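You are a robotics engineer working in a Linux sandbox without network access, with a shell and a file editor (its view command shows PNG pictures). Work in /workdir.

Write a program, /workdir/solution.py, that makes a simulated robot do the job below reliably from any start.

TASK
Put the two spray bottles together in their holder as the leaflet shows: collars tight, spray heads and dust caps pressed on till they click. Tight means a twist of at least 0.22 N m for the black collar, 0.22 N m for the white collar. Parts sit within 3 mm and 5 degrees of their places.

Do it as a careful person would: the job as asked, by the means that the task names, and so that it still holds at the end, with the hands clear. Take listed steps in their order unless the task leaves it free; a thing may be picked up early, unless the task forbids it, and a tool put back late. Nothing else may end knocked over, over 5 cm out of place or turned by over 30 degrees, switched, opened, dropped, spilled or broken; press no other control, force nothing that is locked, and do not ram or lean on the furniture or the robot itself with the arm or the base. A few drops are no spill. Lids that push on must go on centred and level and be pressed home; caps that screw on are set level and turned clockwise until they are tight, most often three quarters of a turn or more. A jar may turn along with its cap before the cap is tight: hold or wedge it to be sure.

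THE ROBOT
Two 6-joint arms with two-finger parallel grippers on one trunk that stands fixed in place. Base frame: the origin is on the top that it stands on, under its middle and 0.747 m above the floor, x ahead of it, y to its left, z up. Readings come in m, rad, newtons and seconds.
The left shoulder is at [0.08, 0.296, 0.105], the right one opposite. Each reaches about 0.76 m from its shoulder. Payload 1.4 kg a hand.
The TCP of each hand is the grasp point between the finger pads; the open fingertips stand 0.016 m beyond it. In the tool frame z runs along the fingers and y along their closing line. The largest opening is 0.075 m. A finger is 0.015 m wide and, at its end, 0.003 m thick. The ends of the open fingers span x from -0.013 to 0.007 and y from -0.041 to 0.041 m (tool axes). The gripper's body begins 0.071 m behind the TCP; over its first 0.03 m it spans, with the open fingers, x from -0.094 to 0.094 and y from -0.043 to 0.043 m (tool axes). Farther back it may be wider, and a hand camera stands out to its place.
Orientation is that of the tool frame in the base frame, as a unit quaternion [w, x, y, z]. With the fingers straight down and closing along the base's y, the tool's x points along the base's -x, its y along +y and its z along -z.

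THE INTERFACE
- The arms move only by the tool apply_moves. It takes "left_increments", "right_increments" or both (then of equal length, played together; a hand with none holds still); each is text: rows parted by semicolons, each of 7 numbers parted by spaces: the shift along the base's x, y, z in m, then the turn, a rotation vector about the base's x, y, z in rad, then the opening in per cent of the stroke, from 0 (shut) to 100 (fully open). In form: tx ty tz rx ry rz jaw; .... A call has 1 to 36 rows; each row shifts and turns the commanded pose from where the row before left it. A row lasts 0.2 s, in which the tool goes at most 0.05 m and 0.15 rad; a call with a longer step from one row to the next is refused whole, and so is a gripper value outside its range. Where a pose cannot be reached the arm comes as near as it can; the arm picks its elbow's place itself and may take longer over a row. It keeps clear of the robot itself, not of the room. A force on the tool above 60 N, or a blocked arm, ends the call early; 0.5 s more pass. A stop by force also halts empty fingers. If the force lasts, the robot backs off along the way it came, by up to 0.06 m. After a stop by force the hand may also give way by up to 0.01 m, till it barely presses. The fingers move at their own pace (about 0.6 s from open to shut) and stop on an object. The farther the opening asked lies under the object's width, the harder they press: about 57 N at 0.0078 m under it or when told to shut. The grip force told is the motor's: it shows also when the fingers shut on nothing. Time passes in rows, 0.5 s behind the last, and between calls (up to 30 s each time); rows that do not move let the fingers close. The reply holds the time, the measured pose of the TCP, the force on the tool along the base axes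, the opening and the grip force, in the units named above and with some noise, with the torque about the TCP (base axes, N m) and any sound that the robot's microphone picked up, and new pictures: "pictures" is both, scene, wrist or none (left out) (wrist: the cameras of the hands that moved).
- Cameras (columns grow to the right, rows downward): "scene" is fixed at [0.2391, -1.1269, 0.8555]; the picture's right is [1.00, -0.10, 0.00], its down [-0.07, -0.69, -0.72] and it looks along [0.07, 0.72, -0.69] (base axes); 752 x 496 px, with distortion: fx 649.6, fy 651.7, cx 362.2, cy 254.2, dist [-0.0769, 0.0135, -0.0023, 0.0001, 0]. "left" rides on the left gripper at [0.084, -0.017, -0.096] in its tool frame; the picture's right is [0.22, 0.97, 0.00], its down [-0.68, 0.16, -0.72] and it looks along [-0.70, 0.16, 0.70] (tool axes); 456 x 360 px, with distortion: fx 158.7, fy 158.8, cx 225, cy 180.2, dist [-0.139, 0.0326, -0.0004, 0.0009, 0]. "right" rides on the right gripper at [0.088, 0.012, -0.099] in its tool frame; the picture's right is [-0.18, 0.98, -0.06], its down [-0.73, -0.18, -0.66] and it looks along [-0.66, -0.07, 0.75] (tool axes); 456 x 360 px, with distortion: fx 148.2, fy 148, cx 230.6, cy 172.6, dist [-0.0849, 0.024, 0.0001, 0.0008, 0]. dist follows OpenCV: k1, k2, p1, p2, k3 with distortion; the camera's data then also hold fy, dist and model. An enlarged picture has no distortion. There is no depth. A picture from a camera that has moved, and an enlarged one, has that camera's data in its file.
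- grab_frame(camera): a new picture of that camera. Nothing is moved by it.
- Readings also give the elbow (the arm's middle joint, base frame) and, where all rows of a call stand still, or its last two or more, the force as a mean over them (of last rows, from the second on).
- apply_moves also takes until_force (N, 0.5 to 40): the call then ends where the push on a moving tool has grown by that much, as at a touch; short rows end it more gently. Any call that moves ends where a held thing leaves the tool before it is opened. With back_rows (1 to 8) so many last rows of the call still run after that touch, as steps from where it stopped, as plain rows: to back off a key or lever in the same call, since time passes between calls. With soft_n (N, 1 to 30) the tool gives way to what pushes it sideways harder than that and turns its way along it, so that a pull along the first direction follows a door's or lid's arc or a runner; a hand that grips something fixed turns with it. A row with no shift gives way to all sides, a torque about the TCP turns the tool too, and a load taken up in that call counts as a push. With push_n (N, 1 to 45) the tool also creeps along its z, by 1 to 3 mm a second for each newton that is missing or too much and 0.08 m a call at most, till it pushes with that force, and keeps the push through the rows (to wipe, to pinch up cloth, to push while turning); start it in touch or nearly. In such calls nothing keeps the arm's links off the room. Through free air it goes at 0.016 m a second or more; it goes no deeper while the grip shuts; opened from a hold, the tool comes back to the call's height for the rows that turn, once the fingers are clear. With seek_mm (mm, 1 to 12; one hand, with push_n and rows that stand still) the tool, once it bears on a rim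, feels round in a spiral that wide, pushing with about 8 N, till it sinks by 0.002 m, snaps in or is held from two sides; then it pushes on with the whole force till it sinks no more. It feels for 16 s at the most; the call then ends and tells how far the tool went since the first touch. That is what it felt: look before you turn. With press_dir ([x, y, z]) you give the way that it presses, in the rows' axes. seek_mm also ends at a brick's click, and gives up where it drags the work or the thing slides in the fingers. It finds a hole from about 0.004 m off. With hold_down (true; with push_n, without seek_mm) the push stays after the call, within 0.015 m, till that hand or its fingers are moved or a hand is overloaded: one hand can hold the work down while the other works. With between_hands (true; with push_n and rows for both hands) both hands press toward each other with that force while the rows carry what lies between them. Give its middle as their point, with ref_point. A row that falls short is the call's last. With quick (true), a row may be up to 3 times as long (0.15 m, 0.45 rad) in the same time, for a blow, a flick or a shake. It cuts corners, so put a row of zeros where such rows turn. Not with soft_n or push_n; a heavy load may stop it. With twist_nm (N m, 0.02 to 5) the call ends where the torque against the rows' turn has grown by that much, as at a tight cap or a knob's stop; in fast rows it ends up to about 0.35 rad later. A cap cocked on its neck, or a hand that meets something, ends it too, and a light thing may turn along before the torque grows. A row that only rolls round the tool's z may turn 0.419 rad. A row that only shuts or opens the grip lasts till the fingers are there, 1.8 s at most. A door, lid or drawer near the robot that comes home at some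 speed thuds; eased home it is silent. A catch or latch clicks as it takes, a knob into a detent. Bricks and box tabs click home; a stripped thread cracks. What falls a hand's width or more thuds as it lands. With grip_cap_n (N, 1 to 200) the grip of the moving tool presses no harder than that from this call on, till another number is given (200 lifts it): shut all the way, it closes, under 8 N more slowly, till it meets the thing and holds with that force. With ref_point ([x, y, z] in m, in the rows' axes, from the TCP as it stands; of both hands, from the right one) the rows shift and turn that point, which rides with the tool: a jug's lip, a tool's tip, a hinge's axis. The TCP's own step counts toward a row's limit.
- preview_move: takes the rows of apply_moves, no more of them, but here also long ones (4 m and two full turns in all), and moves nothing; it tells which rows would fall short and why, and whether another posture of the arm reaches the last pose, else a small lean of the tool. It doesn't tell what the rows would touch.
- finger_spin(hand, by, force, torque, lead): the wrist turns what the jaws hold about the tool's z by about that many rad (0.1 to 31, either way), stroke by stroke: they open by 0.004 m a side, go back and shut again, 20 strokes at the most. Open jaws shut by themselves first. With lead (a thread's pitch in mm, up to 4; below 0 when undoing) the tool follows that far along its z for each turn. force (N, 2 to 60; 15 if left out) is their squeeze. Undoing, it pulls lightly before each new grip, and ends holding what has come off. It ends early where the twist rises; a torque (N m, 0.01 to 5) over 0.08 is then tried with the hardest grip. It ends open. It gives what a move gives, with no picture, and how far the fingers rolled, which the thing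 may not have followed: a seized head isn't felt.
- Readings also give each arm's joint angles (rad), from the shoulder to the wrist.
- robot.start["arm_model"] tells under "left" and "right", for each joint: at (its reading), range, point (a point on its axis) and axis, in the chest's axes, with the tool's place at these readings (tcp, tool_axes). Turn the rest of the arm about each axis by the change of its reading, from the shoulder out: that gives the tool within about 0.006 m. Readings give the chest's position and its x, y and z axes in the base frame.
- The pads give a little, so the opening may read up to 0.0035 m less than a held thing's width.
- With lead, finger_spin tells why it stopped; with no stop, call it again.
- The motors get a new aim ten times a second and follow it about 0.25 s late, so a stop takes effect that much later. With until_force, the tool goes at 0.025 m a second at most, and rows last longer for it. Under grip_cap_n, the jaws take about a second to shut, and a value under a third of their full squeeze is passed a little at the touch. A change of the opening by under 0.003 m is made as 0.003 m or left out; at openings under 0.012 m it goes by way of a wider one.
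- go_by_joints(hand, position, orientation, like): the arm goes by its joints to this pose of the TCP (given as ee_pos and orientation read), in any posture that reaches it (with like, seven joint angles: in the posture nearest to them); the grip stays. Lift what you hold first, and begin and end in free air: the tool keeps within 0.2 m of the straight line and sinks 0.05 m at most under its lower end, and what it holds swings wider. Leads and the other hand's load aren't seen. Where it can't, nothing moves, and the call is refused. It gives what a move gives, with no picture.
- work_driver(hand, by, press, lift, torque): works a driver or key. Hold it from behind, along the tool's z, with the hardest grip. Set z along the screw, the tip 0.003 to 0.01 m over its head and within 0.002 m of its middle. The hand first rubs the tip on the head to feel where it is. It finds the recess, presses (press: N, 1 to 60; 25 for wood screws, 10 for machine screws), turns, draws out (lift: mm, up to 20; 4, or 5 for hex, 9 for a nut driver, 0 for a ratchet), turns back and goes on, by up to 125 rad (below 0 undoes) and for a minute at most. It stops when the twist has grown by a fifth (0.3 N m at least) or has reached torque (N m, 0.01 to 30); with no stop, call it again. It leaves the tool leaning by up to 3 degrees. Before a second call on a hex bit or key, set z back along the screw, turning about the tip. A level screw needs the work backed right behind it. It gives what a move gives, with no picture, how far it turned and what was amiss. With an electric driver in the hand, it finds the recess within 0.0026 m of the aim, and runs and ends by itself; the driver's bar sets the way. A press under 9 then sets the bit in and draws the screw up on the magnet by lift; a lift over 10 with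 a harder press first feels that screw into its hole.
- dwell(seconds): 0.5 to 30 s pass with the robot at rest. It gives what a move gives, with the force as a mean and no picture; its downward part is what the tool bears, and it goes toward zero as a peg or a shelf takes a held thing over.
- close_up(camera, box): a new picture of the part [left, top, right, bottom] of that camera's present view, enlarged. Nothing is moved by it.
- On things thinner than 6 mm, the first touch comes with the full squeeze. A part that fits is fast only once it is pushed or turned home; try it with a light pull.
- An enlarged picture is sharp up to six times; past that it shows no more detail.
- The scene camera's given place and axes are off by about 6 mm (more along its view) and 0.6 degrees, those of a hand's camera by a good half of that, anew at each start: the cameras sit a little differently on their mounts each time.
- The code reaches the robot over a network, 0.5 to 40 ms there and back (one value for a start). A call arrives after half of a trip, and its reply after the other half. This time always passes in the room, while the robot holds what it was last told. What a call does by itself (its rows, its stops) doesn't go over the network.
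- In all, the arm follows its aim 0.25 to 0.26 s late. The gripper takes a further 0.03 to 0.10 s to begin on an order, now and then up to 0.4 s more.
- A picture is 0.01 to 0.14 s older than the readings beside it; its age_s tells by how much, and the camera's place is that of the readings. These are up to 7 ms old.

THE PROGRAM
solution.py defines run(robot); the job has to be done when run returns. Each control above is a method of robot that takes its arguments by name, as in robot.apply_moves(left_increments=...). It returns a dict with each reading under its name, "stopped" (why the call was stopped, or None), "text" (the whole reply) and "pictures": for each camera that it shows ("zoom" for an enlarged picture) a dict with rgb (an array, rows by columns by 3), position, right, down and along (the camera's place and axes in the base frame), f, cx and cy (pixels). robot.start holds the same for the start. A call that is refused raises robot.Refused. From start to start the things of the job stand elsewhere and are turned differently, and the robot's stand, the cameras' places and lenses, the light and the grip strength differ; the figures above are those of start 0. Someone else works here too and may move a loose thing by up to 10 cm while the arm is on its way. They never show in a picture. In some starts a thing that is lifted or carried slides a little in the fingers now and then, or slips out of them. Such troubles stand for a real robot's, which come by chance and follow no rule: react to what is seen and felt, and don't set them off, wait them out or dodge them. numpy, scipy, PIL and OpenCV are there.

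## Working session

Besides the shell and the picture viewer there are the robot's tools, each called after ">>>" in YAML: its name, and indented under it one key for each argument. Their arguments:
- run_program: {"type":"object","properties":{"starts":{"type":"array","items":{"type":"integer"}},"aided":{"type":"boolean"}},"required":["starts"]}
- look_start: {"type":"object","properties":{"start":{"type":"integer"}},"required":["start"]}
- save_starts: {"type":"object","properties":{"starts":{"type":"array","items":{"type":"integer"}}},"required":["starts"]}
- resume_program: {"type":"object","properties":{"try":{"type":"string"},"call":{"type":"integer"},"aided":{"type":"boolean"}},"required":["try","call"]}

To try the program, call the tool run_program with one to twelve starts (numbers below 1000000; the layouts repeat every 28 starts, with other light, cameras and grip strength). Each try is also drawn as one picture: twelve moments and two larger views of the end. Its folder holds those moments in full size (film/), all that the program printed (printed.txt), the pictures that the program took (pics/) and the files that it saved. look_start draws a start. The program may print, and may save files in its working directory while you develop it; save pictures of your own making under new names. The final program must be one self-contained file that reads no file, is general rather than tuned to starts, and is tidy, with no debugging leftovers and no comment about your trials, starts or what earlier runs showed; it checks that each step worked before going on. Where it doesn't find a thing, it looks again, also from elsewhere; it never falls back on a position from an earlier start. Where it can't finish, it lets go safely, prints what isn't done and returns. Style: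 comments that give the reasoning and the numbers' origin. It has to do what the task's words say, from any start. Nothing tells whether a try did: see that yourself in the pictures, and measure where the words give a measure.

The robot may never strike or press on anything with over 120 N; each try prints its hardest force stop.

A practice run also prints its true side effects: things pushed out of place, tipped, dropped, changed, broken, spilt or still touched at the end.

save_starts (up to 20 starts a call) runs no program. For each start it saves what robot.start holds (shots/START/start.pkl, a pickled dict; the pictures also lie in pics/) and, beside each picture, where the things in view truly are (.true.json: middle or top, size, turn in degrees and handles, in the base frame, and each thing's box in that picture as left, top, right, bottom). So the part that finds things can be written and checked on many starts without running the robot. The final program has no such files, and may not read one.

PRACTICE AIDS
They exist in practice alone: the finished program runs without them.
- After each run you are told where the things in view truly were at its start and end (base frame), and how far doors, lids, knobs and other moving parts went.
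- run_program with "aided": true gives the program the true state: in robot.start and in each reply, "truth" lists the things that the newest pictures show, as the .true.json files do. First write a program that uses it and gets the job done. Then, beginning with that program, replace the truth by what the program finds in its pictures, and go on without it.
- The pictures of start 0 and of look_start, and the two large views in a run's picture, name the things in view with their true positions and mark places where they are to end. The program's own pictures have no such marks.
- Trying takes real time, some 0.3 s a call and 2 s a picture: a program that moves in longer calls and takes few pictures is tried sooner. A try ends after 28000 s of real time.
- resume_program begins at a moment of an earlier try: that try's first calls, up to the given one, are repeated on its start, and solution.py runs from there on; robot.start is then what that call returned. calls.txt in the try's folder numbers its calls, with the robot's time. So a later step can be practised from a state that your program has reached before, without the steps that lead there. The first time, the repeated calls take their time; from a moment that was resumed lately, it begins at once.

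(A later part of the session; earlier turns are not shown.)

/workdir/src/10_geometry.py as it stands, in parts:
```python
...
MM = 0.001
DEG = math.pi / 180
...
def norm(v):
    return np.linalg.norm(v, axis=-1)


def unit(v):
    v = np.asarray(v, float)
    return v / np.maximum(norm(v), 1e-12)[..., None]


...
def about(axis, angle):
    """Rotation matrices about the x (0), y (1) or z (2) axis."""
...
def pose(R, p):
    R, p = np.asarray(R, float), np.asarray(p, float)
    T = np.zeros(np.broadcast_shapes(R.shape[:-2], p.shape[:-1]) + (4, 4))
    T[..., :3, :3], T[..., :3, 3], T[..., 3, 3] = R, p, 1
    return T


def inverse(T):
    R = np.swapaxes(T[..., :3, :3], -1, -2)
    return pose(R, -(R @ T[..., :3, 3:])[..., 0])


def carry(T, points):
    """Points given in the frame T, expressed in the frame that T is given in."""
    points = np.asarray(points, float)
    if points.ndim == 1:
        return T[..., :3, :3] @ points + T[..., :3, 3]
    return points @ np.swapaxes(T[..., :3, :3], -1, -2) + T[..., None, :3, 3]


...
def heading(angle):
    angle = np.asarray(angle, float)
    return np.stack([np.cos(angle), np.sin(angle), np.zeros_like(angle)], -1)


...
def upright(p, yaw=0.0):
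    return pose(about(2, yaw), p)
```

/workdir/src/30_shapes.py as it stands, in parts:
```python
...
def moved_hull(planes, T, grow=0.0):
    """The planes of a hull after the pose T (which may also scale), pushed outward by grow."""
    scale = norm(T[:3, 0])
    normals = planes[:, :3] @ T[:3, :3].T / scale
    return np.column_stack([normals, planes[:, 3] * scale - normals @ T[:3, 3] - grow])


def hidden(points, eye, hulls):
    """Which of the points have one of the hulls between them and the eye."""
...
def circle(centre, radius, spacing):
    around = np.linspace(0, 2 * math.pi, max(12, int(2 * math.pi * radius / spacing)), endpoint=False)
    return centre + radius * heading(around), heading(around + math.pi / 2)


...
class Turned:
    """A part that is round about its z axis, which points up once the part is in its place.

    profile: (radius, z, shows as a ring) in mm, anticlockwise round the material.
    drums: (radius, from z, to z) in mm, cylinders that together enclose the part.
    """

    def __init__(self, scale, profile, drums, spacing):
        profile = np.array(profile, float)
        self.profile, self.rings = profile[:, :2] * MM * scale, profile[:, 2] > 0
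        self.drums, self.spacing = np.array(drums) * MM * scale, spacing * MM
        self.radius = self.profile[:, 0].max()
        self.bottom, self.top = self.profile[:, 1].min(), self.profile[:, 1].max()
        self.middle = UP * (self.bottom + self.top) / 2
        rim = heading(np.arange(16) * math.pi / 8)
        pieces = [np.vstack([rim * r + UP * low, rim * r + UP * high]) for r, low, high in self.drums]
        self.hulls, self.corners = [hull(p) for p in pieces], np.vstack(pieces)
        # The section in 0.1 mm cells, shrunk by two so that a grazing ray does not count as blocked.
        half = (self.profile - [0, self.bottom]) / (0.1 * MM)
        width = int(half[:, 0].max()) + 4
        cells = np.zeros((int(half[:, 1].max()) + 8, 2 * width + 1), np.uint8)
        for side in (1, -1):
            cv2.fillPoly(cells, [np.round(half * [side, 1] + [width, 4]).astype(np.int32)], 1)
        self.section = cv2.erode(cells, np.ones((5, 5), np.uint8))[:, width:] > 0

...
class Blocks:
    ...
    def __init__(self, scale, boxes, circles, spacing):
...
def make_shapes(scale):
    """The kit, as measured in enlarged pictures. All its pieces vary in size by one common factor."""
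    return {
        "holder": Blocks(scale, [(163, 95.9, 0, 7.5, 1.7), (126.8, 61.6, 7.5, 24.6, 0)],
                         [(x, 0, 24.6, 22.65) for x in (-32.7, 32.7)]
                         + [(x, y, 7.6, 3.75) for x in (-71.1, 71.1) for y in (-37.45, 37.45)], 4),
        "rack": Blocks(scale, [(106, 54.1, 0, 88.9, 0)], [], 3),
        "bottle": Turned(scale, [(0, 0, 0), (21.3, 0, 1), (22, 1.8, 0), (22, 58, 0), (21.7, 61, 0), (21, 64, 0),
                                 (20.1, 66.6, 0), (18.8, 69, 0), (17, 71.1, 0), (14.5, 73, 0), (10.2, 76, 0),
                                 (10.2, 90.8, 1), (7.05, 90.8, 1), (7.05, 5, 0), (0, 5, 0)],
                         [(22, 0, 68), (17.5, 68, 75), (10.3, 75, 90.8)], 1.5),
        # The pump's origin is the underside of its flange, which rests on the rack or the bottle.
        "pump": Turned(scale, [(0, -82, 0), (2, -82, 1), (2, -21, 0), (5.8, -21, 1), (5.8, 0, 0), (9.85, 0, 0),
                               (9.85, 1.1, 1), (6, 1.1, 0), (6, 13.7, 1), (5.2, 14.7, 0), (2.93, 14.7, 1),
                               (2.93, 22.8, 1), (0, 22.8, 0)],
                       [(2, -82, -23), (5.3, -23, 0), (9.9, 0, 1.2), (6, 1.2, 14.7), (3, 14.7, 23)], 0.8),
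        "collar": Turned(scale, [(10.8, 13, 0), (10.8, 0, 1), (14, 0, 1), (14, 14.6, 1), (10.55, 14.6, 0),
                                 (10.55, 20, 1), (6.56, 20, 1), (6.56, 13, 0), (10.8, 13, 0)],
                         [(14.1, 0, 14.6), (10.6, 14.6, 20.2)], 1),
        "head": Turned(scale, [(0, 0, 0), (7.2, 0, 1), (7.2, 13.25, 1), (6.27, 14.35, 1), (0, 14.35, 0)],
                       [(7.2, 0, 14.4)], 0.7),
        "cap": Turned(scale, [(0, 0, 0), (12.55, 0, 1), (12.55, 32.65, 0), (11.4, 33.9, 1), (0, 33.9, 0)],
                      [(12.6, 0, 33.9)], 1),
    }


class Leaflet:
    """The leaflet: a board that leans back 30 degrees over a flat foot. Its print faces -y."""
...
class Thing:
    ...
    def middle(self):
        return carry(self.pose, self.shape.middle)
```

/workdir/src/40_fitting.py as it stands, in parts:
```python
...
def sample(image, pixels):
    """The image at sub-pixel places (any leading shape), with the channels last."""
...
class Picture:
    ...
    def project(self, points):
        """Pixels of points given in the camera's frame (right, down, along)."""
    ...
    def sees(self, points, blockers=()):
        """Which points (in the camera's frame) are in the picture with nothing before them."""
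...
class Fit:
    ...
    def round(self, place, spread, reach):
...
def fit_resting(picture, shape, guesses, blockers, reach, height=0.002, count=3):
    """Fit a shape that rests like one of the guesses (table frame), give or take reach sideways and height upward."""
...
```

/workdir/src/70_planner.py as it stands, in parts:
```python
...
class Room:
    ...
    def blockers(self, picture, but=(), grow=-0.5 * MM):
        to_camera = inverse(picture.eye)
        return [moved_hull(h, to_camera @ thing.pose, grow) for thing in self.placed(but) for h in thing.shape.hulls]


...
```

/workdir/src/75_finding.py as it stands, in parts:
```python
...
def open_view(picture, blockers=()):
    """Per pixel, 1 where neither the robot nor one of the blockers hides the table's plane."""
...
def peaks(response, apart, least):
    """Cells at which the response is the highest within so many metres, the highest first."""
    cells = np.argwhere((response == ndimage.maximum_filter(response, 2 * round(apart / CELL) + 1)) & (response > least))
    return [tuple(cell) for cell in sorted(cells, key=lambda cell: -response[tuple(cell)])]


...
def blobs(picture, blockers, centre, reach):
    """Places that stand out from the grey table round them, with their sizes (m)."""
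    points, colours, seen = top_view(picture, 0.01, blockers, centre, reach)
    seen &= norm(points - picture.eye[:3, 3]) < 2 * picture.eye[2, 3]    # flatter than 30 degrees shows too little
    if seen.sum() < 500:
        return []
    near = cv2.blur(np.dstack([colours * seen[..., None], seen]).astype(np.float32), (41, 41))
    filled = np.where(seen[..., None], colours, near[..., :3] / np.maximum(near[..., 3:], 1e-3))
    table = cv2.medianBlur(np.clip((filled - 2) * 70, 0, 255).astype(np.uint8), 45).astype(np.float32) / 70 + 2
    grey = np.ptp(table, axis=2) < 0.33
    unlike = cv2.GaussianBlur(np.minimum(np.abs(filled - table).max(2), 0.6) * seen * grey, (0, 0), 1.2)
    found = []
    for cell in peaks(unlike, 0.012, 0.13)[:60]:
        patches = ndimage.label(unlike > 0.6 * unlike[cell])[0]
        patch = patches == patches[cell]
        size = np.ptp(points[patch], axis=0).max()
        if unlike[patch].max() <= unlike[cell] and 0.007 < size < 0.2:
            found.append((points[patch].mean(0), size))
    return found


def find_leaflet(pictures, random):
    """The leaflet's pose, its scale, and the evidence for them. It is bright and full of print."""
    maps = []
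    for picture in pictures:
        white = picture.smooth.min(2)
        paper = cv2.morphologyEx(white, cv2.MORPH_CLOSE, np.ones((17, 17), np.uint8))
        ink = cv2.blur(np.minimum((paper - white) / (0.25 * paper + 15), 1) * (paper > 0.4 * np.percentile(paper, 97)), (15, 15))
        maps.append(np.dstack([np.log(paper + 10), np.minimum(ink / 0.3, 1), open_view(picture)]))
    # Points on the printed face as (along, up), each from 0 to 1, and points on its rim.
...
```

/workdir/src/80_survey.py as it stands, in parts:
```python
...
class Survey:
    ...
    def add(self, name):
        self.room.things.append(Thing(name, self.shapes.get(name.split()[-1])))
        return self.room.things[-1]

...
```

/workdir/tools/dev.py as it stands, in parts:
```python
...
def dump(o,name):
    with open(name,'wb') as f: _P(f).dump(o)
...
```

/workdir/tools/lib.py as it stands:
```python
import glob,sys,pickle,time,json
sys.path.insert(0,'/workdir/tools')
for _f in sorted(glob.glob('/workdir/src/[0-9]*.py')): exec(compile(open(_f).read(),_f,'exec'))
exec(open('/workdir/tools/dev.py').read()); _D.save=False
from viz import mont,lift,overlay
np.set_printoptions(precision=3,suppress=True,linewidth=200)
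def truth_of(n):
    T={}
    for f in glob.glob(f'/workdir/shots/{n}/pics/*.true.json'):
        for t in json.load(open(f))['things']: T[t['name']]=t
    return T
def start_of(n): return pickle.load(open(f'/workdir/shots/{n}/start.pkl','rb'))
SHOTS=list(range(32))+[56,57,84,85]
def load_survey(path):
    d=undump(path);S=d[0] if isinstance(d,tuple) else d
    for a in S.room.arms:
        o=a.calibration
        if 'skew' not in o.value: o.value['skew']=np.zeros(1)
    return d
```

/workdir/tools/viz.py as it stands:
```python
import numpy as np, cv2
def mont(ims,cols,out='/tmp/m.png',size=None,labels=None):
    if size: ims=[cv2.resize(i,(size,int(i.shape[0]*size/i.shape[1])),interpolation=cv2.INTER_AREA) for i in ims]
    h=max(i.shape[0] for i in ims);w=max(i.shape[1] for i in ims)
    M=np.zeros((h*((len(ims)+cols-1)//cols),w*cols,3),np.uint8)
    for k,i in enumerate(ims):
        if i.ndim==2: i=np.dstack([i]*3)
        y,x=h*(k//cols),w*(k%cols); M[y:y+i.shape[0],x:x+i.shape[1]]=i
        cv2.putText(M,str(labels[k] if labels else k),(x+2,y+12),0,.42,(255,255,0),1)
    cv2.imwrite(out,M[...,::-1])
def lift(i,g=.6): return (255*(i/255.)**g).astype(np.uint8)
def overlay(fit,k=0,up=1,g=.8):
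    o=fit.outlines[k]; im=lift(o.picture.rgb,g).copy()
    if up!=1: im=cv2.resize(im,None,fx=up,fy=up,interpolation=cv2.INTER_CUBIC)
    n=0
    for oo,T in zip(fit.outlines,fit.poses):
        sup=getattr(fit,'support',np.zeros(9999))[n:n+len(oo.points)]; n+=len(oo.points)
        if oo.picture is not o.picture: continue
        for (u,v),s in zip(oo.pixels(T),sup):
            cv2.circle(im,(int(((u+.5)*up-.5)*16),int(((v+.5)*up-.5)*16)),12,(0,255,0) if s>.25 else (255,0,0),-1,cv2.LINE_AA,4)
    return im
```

View /tmp/m.png

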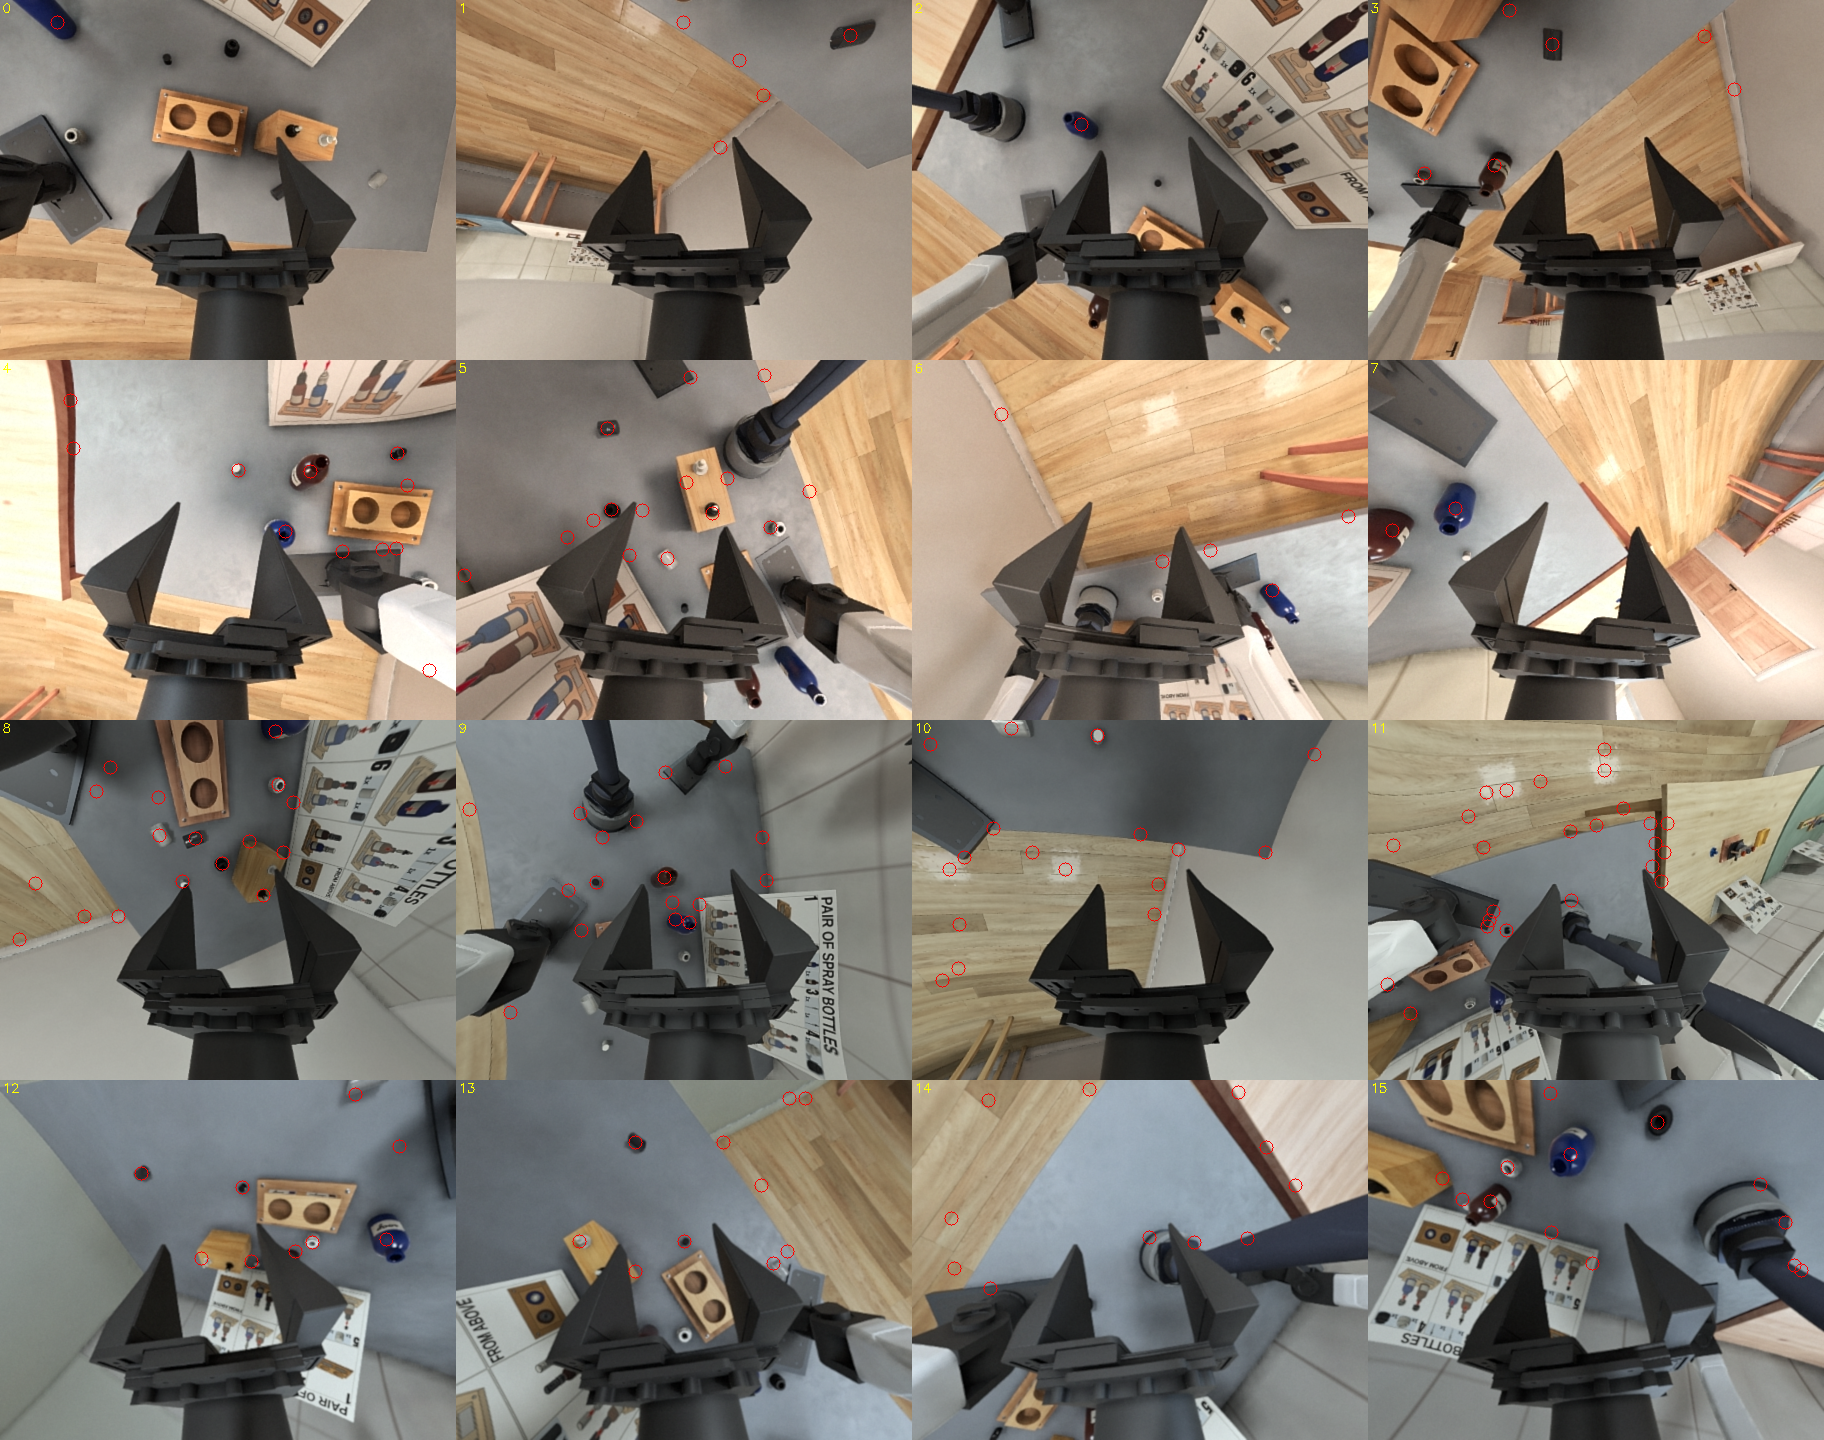

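```bash
cd /workdir && cat > /tmp/v1.py <<'E'
exec(open('/workdir/tools/lib.py').read())
ims=[]
for n in (56,57):
    S,data,T=load_survey(f'runs/022_start{n}/d.pkl')
    for p,B,W in data[:3]:
        bl=S.room.blockers(p,(),.004)
        im=p.rgb.copy();m=open_view(p,bl);im[m<.99,1]//=2;ims.append(im);print(p.eye[:3,3])
mont(ims,3)
# spread of parts about the holder
D=[]
for n in range(28):
    T=truth_of(n)
    D+= [t['centre'][:2] for k,t in T.items() if k!='leaflet']
D=np.array(D);print(D.min(0),D.max(0))
E
python /tmp/v1.py
```

```text
[ 0.274 -0.402  0.314]
[ 0.177 -0.417  0.276]
[ 0.325 -0.184  0.348]
[0.178 0.457 0.311]
[0.19  0.051 0.307]
[-0.255  0.28   0.296]
[-0.055 -0.702] [0.685 0.632]
```

View /tmp/m.png

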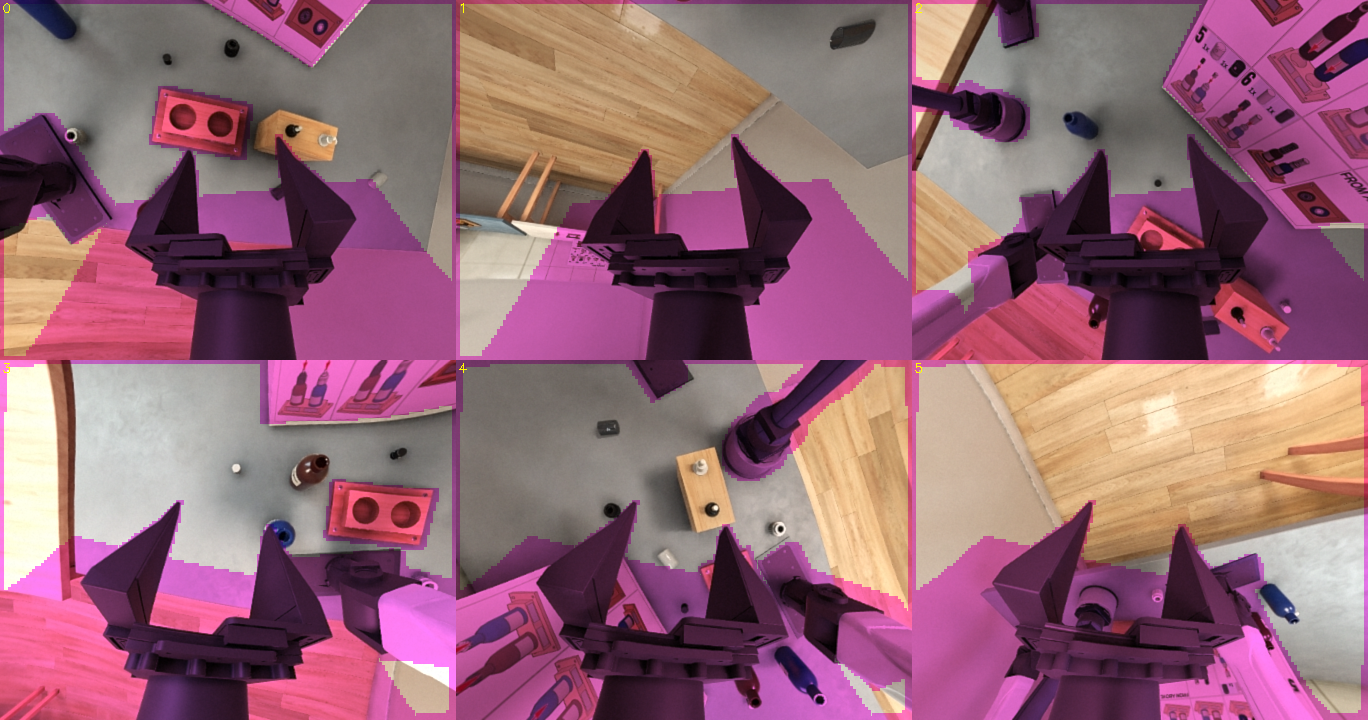

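```bash
cd /workdir && cat > /tmp/v2.py <<'E'
exec(open('/workdir/tools/lib.py').read())
ims=[];lab=[]
for n in (56,57,30,16,126,118,5,119):
    S,data,T=load_survey(f'runs/022_start{n}/d.pkl')
    for p,B,W in data:
        for s,z,c in B:
            if c is None: continue
            d,k=min((norm(np.array(t['centre'][:2])-s[:2]),k) for k,t in T.items())
            if d<.035 and 'cap' in k:
                L=carry(inverse(c.eye),s);u,v=c.project(L);r=.03*c.focal[0]*norm(L)**.5/L[2]**1.5
                M=np.array([[110/r,0,110-u*110/r],[0,110/r,110-v*110/r]]);im=lift(cv2.warpAffine(c.rgb,M,(220,220),flags=cv2.INTER_CUBIC),.7)
                e=M@np.r_[c.project(carry(inverse(c.eye),s+.024*heading(T[k]['yaw']*DEG))),1];cv2.circle(im,(int(e[0]),int(e[1])),3,(255,0,0),-1)
                ims.append(im);lab.append('%d %s %.2f'%(n,k[:5],norm(L)))
print(len(ims));mont(ims[:32],8,labels=lab)
E
python /tmp/v2.py
```

```text
30
```

View /tmp/m.png

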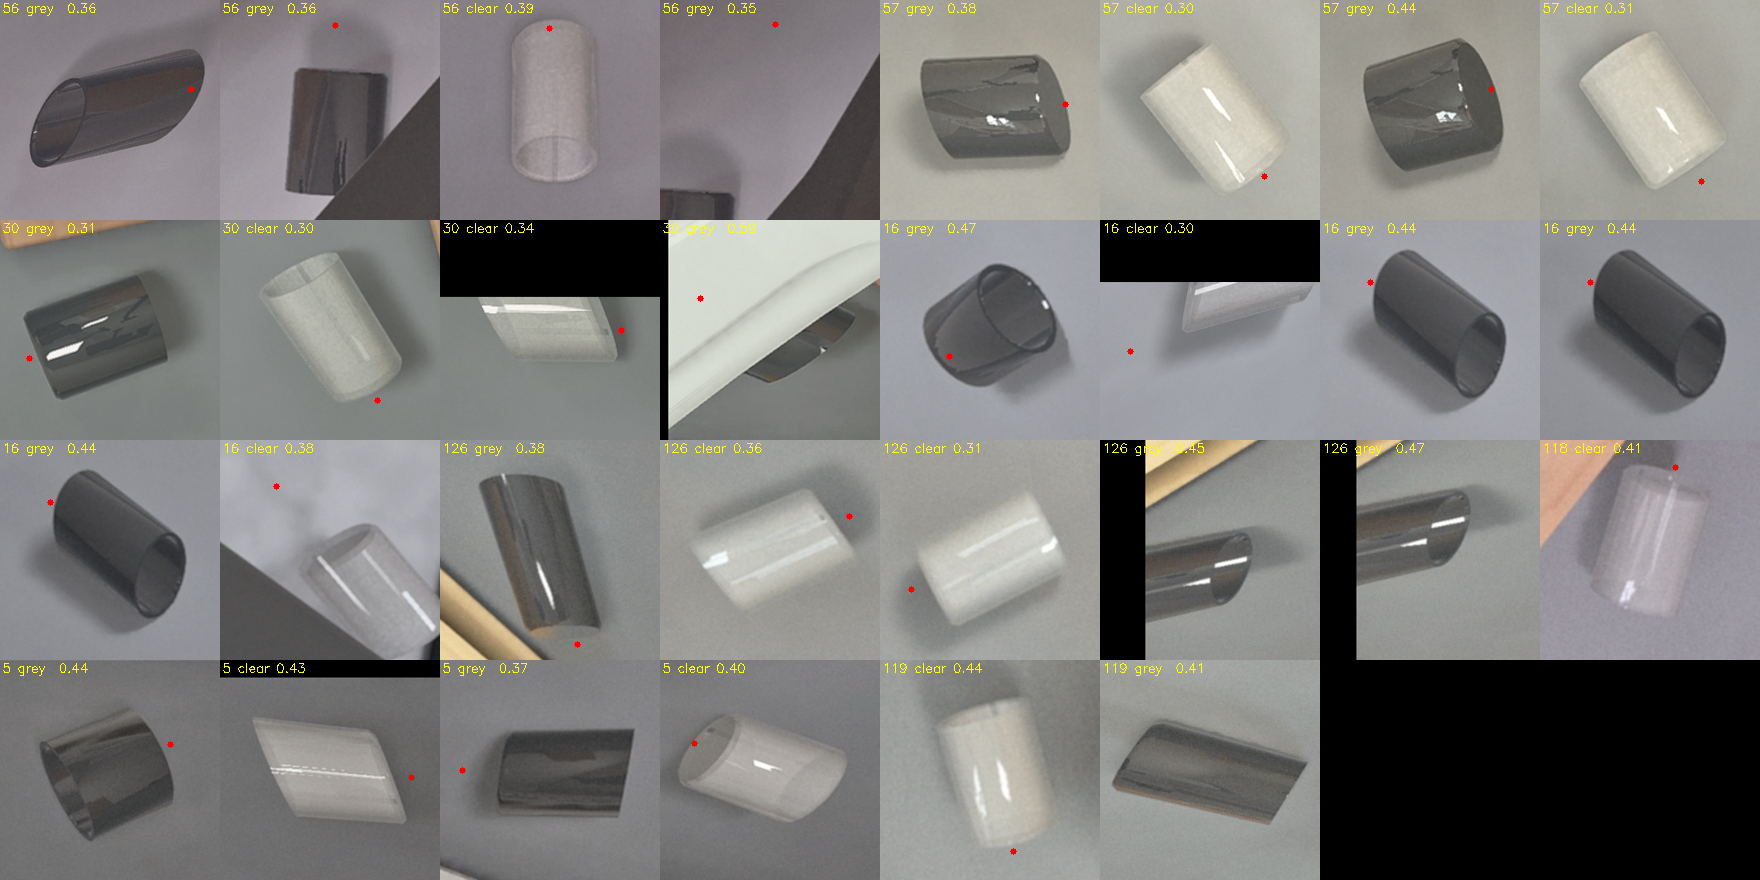

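```bash
cd /workdir && python - <<'E'
s=open('src/75_finding.py').read()
a=s.index('    unlike = cv2.GaussianBlur(np.minimum');b=s.index('def find_leaflet')
s=s[:a]+'''    # Shadows darken the table a little, so being lighter than it counts for more than being darker.
    unlike = np.maximum(1.5 * (filled - table), table - filled).max(2)
    unlike = cv2.GaussianBlur(unlike / (1 + unlike) * seen * grey, (0, 0), 1.2)
    found = []
    for cell in peaks(unlike, 0.012, 0.12):
        window = tuple(slice(max(n - 50, 0), n + 51) for n in cell)
        patches = ndimage.label(unlike[window] > 0.65 * unlike[cell])[0]
        patch = patches == patches[tuple(np.minimum(cell, 50))]
        spots = points[window][patch]
        size = np.ptp(spots, axis=0).max()
        border = ndimage.binary_dilation(patch, iterations=5)
        if unlike[window][patch].max() <= unlike[cell] and 0.007 < size < 0.2 and grey[window][border].mean() > 0.7:
            found.append((spots.mean(0), size))
    return found


def resting_poses(shape, spot, face):
    """Poses in which a turned part rests with its middle over the spot: "up", "down" or on its "side"."""
    if face == "side":
        turns = about(2, np.arange(16) * math.pi / 8) @ about(1, math.pi / 2 - shape.lean)
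    else:
        turns = about(1, [0 if face == "up" else math.pi])
    r, z = shape.profile.T
    height = (r * abs(turns[0, 2, 0]) - (z - shape.middle[2]) * turns[0, 2, 2]).max()
    return pose(turns, [spot[0], spot[1], height]) @ upright(-shape.middle)


def colours_at(picture, shape, place, blockers):
    """The median colours of a part and of what lies round it, and the share of the latter that is of one colour."""
    T = inverse(picture.eye) @ place
    pixels = picture.project(carry(T, shape.corners + 0.012 * unit(shape.corners - shape.middle)))
    grid = np.dstack(np.meshgrid(*np.linspace(pixels.min(0), pixels.max(0), 60).T)).reshape(-1, 2)
    rays, away = picture.rays(grid), norm(carry(T, shape.middle))
    within = [hidden(rays * 2 * away, np.zeros(3), [moved_hull(h, T, grow * MM) for h in shape.hulls]) for grow in (-1, 3, 9)]
    seen, colours = picture.sees(rays * (away - shape.radius), blockers), sample(picture.smooth, grid) + 4
    inner, outer = colours[within[0] & seen], colours[within[2] & ~within[1] & seen]
    if min(len(inner), len(outer)) < 10:
        return None
    return inner, outer


'''+s[b:]
open('src/75_finding.py','w').write(s)
s=open('src/30_shapes.py').read()
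s=s.replace('''    def __init__(self, scale, profile, drums, spacing):
        profile = np.array(profile, float)
''','''    def __init__(self, scale, profile, drums, spacing, lean=0.0):
        profile, self.lean = np.array(profile, float), lean
''').replace('''cylinders that together enclose the part.
''','''cylinders that together enclose the part.
    spacing: mm between edge points. lean: how far its axis rises when it lies on its side.
''').replace('(3, 14.7, 23)], 0.8),','(3, 14.7, 23)], 0.8, 5.5 * DEG),')
open('src/30_shapes.py','w').write(s)
E
cat > /tmp/f1.py <<'E'
exec(open('/workdir/tools/lib.py').read())
rows=[];t0=time.time()
for n in map(int,sys.argv[2:]):
    S,data,T=load_survey(f'runs/022_start{n}/d.pkl');sh=make_shapes(S.worker.calibration.scale)
    for p,B,W in data:
        for s,z,c in B:
            if c is None: continue
            bl=S.room.blockers(c);out={}
            for kind,face in [('bottle','up'),('collar','up'),('head','up'),('cap','side')]:
                f=fit_resting(c,sh[kind],resting_poses(sh[kind],s,face),bl,.012+.3*z+.02*(kind=='bottle'),.003,2)
                if f and f.score>0:
                    col=colours_at(c,sh[kind],f.pose,bl);m=carry(f.pose,sh[kind].middle)
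                    d,k=min((norm(np.array(t['centre'][:2])-m[:2]),k) for k,t in T.items())
                    out[kind]=dict(score=f.score,share=f.share,x=f.x,m=m,d=d,k=k,n=len(f.support)*sh[kind].spacing,col=col,im=overlay(f) if f.score>.4 else None)
            c.fields={}
            rows.append((n,s,z,out))
print(len(rows),time.time()-t0);pickle.dump(rows,open(sys.argv[1],'wb'))
E
export OMP_NUM_THREADS=1 OPENBLAS_NUM_THREADS=1; python /tmp/f1.py /tmp/r1.pkl 56 57 30 16 & python /tmp/f1.py /tmp/r2.pkl 126 118 5 119; wait
cat > /tmp/f2.py <<'E'
exec(open('/workdir/tools/lib.py').read())
rows=pickle.load(open('/tmp/r1.pkl','rb'))+pickle.load(open('/tmp/r2.pkl','rb'))
np.set_printoptions(precision=2)
for kind in('bottle','collar','head','cap'):
    R=[o[kind] for n,s,z,o in rows if kind in o and o[kind]['share']>.5]
    print(kind,'true',np.sort([r['score'] for r in R if r['d']<.035 and r['k'].endswith(kind)]))
    print('   false',[('%.2f'%r['score'],r['k'].split()[-1] if r['d']<.06 else '-') for r in sorted(R,key=lambda r:-r['score']) if not(r['d']<.035 and r['k'].endswith(kind))][:14])
E
python /tmp/f2.py
```

```text
345 115.42679238319397
358 117.96805429458618
bottle true [0.2  0.21 0.4  0.41 0.41 0.42 0.42 0.43 0.43 0.43 0.43 0.43 0.43 0.44 0.44 0.44 0.44 0.44 0.44 0.44 0.44 0.44 0.44 0.44 0.44 0.45 0.45 0.45 0.45 0.45 0.45 0.45 0.46 0.46 0.46 0.46 0.46 0.47 0.47
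 0.47 0.47 0.48 0.48 0.48 0.48 0.48 0.48 0.49 0.49 0.49 0.49 0.49 0.5  0.5  0.5  0.5  0.5  0.5  0.5  0.5  0.5  0.5  0.5  0.5  0.5  0.5  0.5  0.5  0.5  0.5  0.5  0.5  0.5  0.5  0.5  0.5  0.5  0.5
 0.5  0.51 0.51 0.51 0.51 0.51 0.51 0.51 0.51 0.51 0.51 0.51 0.52 0.52 0.52 0.52 0.52 0.52 0.52 0.52 0.52 0.52 0.52 0.52 0.52 0.52 0.52 0.52 0.52 0.53 0.53 0.53 0.53 0.53 0.53 0.53 0.53 0.53 0.53
 0.53 0.53 0.53 0.53 0.53 0.53 0.53 0.53 0.53 0.53 0.53 0.53 0.53 0.53 0.54 0.54 0.54 0.54 0.54 0.54 0.54 0.54 0.54 0.54 0.54 0.54 0.54 0.54 0.54 0.54 0.54 0.54 0.54 0.54 0.54 0.54 0.55 0.55 0.55
 0.55 0.55 0.55 0.55 0.56 0.56 0.56 0.57 0.57 0.57 0.57 0.57 0.57 0.57 0.58 0.58 0.58 0.58 0.58 0.58 0.58 0.58 0.58 0.58 0.58 0.58 0.58 0.58 0.58 0.58 0.58 0.58 0.58 0.59 0.59 0.59 0.59 0.59 0.59
 0.59 0.59 0.59 0.59 0.59 0.6  0.6  0.61 0.61 0.61 0.61 0.61 0.61 0.61 0.61 0.61 0.61 0.61 0.61 0.61 0.62 0.62 0.62 0.62 0.62 0.62 0.62 0.62 0.62 0.62 0.62 0.63 0.63 0.63 0.63 0.63 0.63 0.63 0.63
 0.63 0.63 0.63 0.63 0.63 0.63 0.63 0.63 0.63 0.63 0.63 0.63 0.63 0.63 0.63]
   false [('0.32', 'collar'), ('0.28', '-'), ('0.27', 'collar'), ('0.25', '-'), ('0.24', 'pump'), ('0.23', 'collar'), ('0.22', 'pump'), ('0.21', 'head'), ('0.21', '-'), ('0.20', 'collar'), ('0.20', 'cap'), ('0.19', 'pump'), ('0.19', 'pump'), ('0.18', 'pump')]
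collar true [0.12 0.51 0.52 0.55 0.57 0.58 0.58 0.6  0.61 0.61 0.62 0.62 0.62 0.63 0.64 0.65 0.65 0.65 0.66 0.67 0.67 0.67 0.67 0.68 0.68 0.68 0.68 0.7  0.72 0.72 0.73 0.74]
   false [('0.42', 'bottle'), ('0.42', 'bottle'), ('0.42', 'bottle'), ('0.42', 'bottle'), ('0.41', 'bottle'), ('0.41', 'bottle'), ('0.41', 'bottle'), ('0.41', 'bottle'), ('0.41', 'bottle'), ('0.41', 'bottle'), ('0.41', 'bottle'), ('0.41', 'bottle'), ('0.41', 'bottle'), ('0.41', 'bottle')]
head true [0.14 0.15 0.4  0.43 0.44 0.51 0.61 0.61 0.62 0.63 0.63 0.65 0.65 0.65 0.67 0.67 0.68 0.68 0.69 0.71 0.72 0.72 0.72 0.73 0.74 0.75 0.76 0.78]
   false [('0.42', 'collar'), ('0.42', 'collar'), ('0.41', 'collar'), ('0.40', 'collar'), ('0.40', 'collar'), ('0.39', 'collar'), ('0.39', 'collar'), ('0.39', 'collar'), ('0.38', 'collar'), ('0.38', 'collar'), ('0.38', 'collar'), ('0.38', 'collar'), ('0.36', 'collar'), ('0.35', 'pump')]
cap true [0.13 0.14 0.15 0.17 0.21 0.22 0.3  0.34 0.35 0.41 0.42 0.43 0.43 0.55 0.55 0.57 0.6  0.63 0.63 0.65 0.65 0.67 0.7  0.7  0.7  0.7  0.72 0.74 0.79 0.82]
   false [('0.66', '-'), ('0.54', '-'), ('0.51', '-'), ('0.50', 'pump'), ('0.50', '-'), ('0.50', '-'), ('0.48', '-'), ('0.47', '-'), ('0.47', '-'), ('0.47', 'bottle'), ('0.46', 'pump'), ('0.45', '-'), ('0.45', 'bottle'), ('0.44', 'bottle')]
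```

```bash
cd /workdir && cat > /tmp/f3.py <<'E'
exec(open('/workdir/tools/lib.py').read())
rows=pickle.load(open('/tmp/r1.pkl','rb'))+pickle.load(open('/tmp/r2.pkl','rb'))
def crop(im):
    m=((im[...,1]>200)&(im[...,0]<90))|((im[...,0]>200)&(im[...,1]<70));y,x=np.nonzero(m);u,v=(x.min()+x.max())/2,(y.min()+y.max())/2;r=max(np.ptp(x),np.ptp(y))*.7+5
    return cv2.warpAffine(im,np.array([[130/r,0,130-u*130/r],[0,130/r,130-v*130/r]]),(260,260),flags=cv2.INTER_CUBIC)
ims=[];lab=[]
def pick(kind,true,k,rev):
    R=[(n,o[kind]) for n,s,z,o in rows if kind in o and o[kind]['share']>.5 and o[kind]['im'] is not None and (o[kind]['d']<.035 and o[kind]['k'].endswith(kind))==true]
    R.sort(key=lambda r:r[1]['score'],reverse=rev);seen=set()
    for n,r in R:
        key=(n,*np.round(r['m']/.004))
        if key in seen or len(seen)>=k: continue
        seen.add(key);ims.append(crop(r['im']));lab.append('%d %s %.2f sh%.2f'%(n,kind,r['score'],r['share']))
pick('cap',False,7,True);pick('cap',True,4,False);pick('head',True,3,False);pick('bottle',True,4,False);pick('collar',True,3,False)
mont(ims,7,labels=lab)
np.set_printoptions(precision=2)
for kind in('collar','head','cap','bottle'):
  for col in('black','white','grey','clear','amber','blue'):
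    v=[np.median(o[kind]['col'][0],0)/np.median(o[kind]['col'][1],0) for n,s,z,o in rows if kind in o and o[kind]['d']<.035 and o[kind]['k'].endswith(kind) and o[kind]['k'].startswith(col) and o[kind]['score']>.4 and o[kind]['col']]
    if v: v=np.array(v);print(col,kind,np.unique((v.mean(1) if kind!='bottle' else v[:,0]/v[:,2]).round(1 if kind=='bottle' else 2)))
E
python /tmp/f3.py
```

```text
black collar [0.14 0.15 0.18 0.19 0.2  0.22 0.23 0.24 0.29]
white collar [0.78 0.8  0.98 1.14 1.18 1.28 1.38 1.39 1.41 1.43]
black head [0.2  0.21 0.22 0.24 0.25 0.26 0.3  0.31 0.32 0.35 0.45]
white head [1.28 1.33 1.39 1.43 1.45 1.61 1.79 1.91 1.93 1.98 2.02 2.07 2.19 2.26]
grey cap [0.36 0.37 0.4  0.42 0.43 0.44 0.48 0.5  0.51 0.52 0.55]
clear cap [1.2  1.33 1.37 1.38 1.49 1.65]
amber bottle [1.5 1.6 1.7 1.8 1.9 2. ]
blue bottle [0.4 0.5 0.6]
```

View /tmp/m.png

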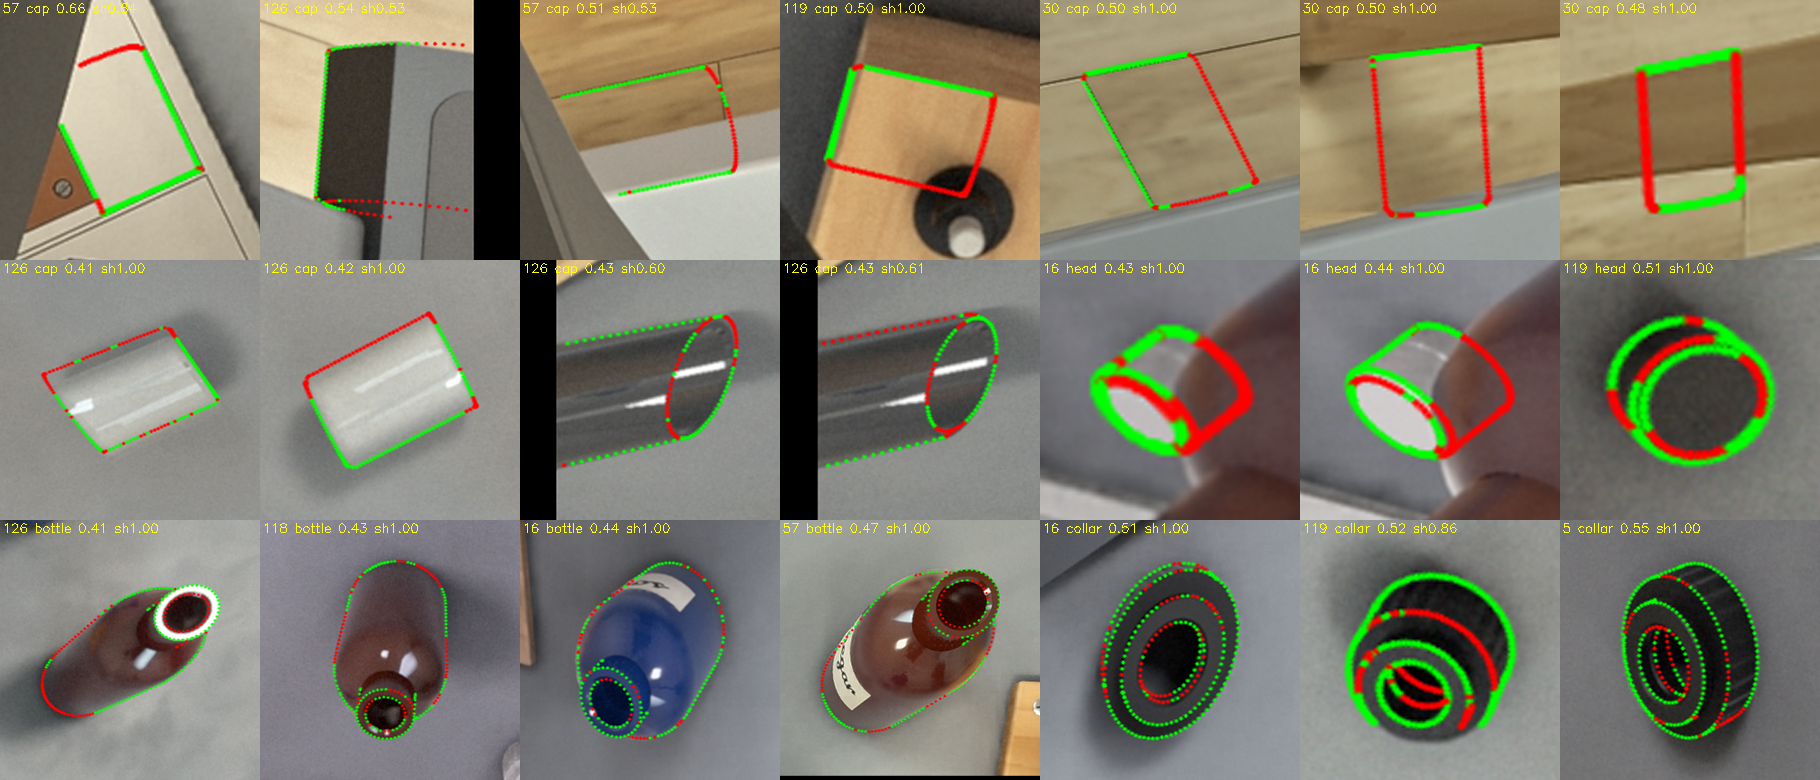

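```bash
cd /workdir && cat > /tmp/f4.py <<'E'
exec(open('/workdir/tools/lib.py').read())
np.set_printoptions(precision=3)
ims=[];lab=[]
for n in (56,57,30,16,126,118,5,119):
    S,data,T=load_survey(f'runs/022_start{n}/d.pkl');sh=make_shapes(S.worker.calibration.scale);o=[]
    for p,B,W in data:
        for s,c in W:
            if c is None: continue
            f=fit_resting(c,sh['rack'],upright(s*[1,1,0],np.arange(18)*math.pi/18),S.room.blockers(c),.05,.003,3)
            if f: o.append('%.2f/%.2f%s'%(f.score,f.share,'*' if norm(f.pose[:2,3]-T['pump rack']['centre'][:2])<.04 else ''))
            if f and f.score>.4: ims.append(overlay(f));lab.append('%d '%n+o[-1])
    print(n,o)
    t=T['leaflet'];P=[d[0] for d in data]
    L,sc,ev=find_leaflet(P,np.random.default_rng(0))
    print('   true',t['centre'],t['size'],t['yaw'],'old',S.leaflet.middle,S.leaflet.shape.corners[3,0]*2,'new',carry(L,Leaflet(sc).middle),sc*.425,math.atan2(L[1,0],L[0,0])/DEG,ev)
mont(ims[:24],6,size=300,labels=lab)
E
python /tmp/f4.py
```

```text
56 ['0.70/0.89*', '0.23/0.38', '0.21/1.00', '0.37/0.41', '0.21/0.88', '0.16/0.71', '0.41/0.67', '0.18/0.70', '0.81/1.00*', '0.32/0.27']
   true [0.568, -0.132, 0.119] [0.4, 0.183, 0.253] -57.0 old [ 0.559 -0.126  0.124] 0.3937795024799123 new [ 0.541 -0.146  0.123] 0.3916874229922136 -52.28099262913174 1.2223013639450073
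57 ['0.79/1.00*', '0.05/0.36', '0.28/0.77', '0.40/1.00', '0.11/1.00', '0.39/0.89', '0.86/1.00*', '0.15/0.54']
   true [0.426, 0.21, 0.127] [0.409, 0.187, 0.258] -94.0 old [0.446 0.213 0.125] 0.39571856909214964 new [0.396 0.195 0.121] 0.38382258257462504 -97.87835446798302 0.9223016267642379
30 ['0.59/0.96*', '0.37/0.89', '0.19/0.67', '0.20/0.90', '0.14/0.44', '0.31/0.67', '0.15/0.78', '0.40/1.00', '0.79/1.00*']
   true [0.517, -0.102, 0.126] [0.412, 0.189, 0.26] -47.0 old [ 0.516 -0.094  0.132] 0.4179699964838323 new [ 0.509 -0.098  0.13 ] 0.4118286066928819 -47.549830824346394 1.7671266794204712
16 ['0.62/1.00*', '0.37/1.00', '0.73/0.58*', '0.02/0.48', '0.08/0.33', '0.27/0.52', '0.72/0.65*', '0.14/0.87', '0.14/0.68']
   true [0.455, -0.06, 0.122] [0.405, 0.186, 0.256] -40.0 old [ 0.451 -0.062  0.124] 0.3933910186045413 new [ 0.451 -0.066  0.121] 0.38313233461115614 -40.415982002227736 1.6680828481912613
126 ['0.64/1.00*', '0.66/0.98*', '0.20/0.88', '0.76/0.86*', '0.54/0.55', '0.34/0.39']
   true [0.411, 0.119, 0.134] [0.432, 0.198, 0.273] -10.0 old [0.404 0.125 0.137] 0.43355341583138834 new [0.434 0.108 0.121] 0.3825 -8.88884971272297 1.2239321172237396
118 ['0.40/1.00', '0.73/0.69*', '0.79/0.98*', '0.45/0.81', '0.23/0.47', '0.27/0.47', '0.76/0.89*', '0.18/0.56', '0.45/0.96']
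   true [0.226, 0.564, 0.132] [0.424, 0.195, 0.268] 53.0 old [0.223 0.563 0.134] 0.42426878372285154 new [0.226 0.538 0.124] 0.39400571331992884 48.36473984319979 1.4726561717689037
5 ['0.80/1.00*', '0.17/0.61', '0.76/1.00*', '0.35/0.37', '0.25/0.60', '0.16/0.38', '0.85/0.37*', '0.54/1.00', '0.23/0.78']
   true [0.514, -0.132, 0.126] [0.413, 0.19, 0.261] -52.0 old [ 0.52  -0.151  0.121] 0.3825 new [ 0.501 -0.136  0.131] 0.4146188553667097 -52.86876889979402 1.077562670223415
119 ['0.16/0.47', '0.78/0.70*', '0.13/0.25', '0.22/0.73', '0.62/0.61*', '0.25/0.72', '0.46/0.67', '0.31/0.59', '0.58/0.79', '0.08/0.68']
   true [0.534, 0.118, 0.117] [0.393, 0.18, 0.248] -147.0 old [0.529 0.123 0.123] 0.39035370767536426 new [0.527 0.116 0.123] 0.39120024646016205 -146.65159559997693 1.9860160499811172
```

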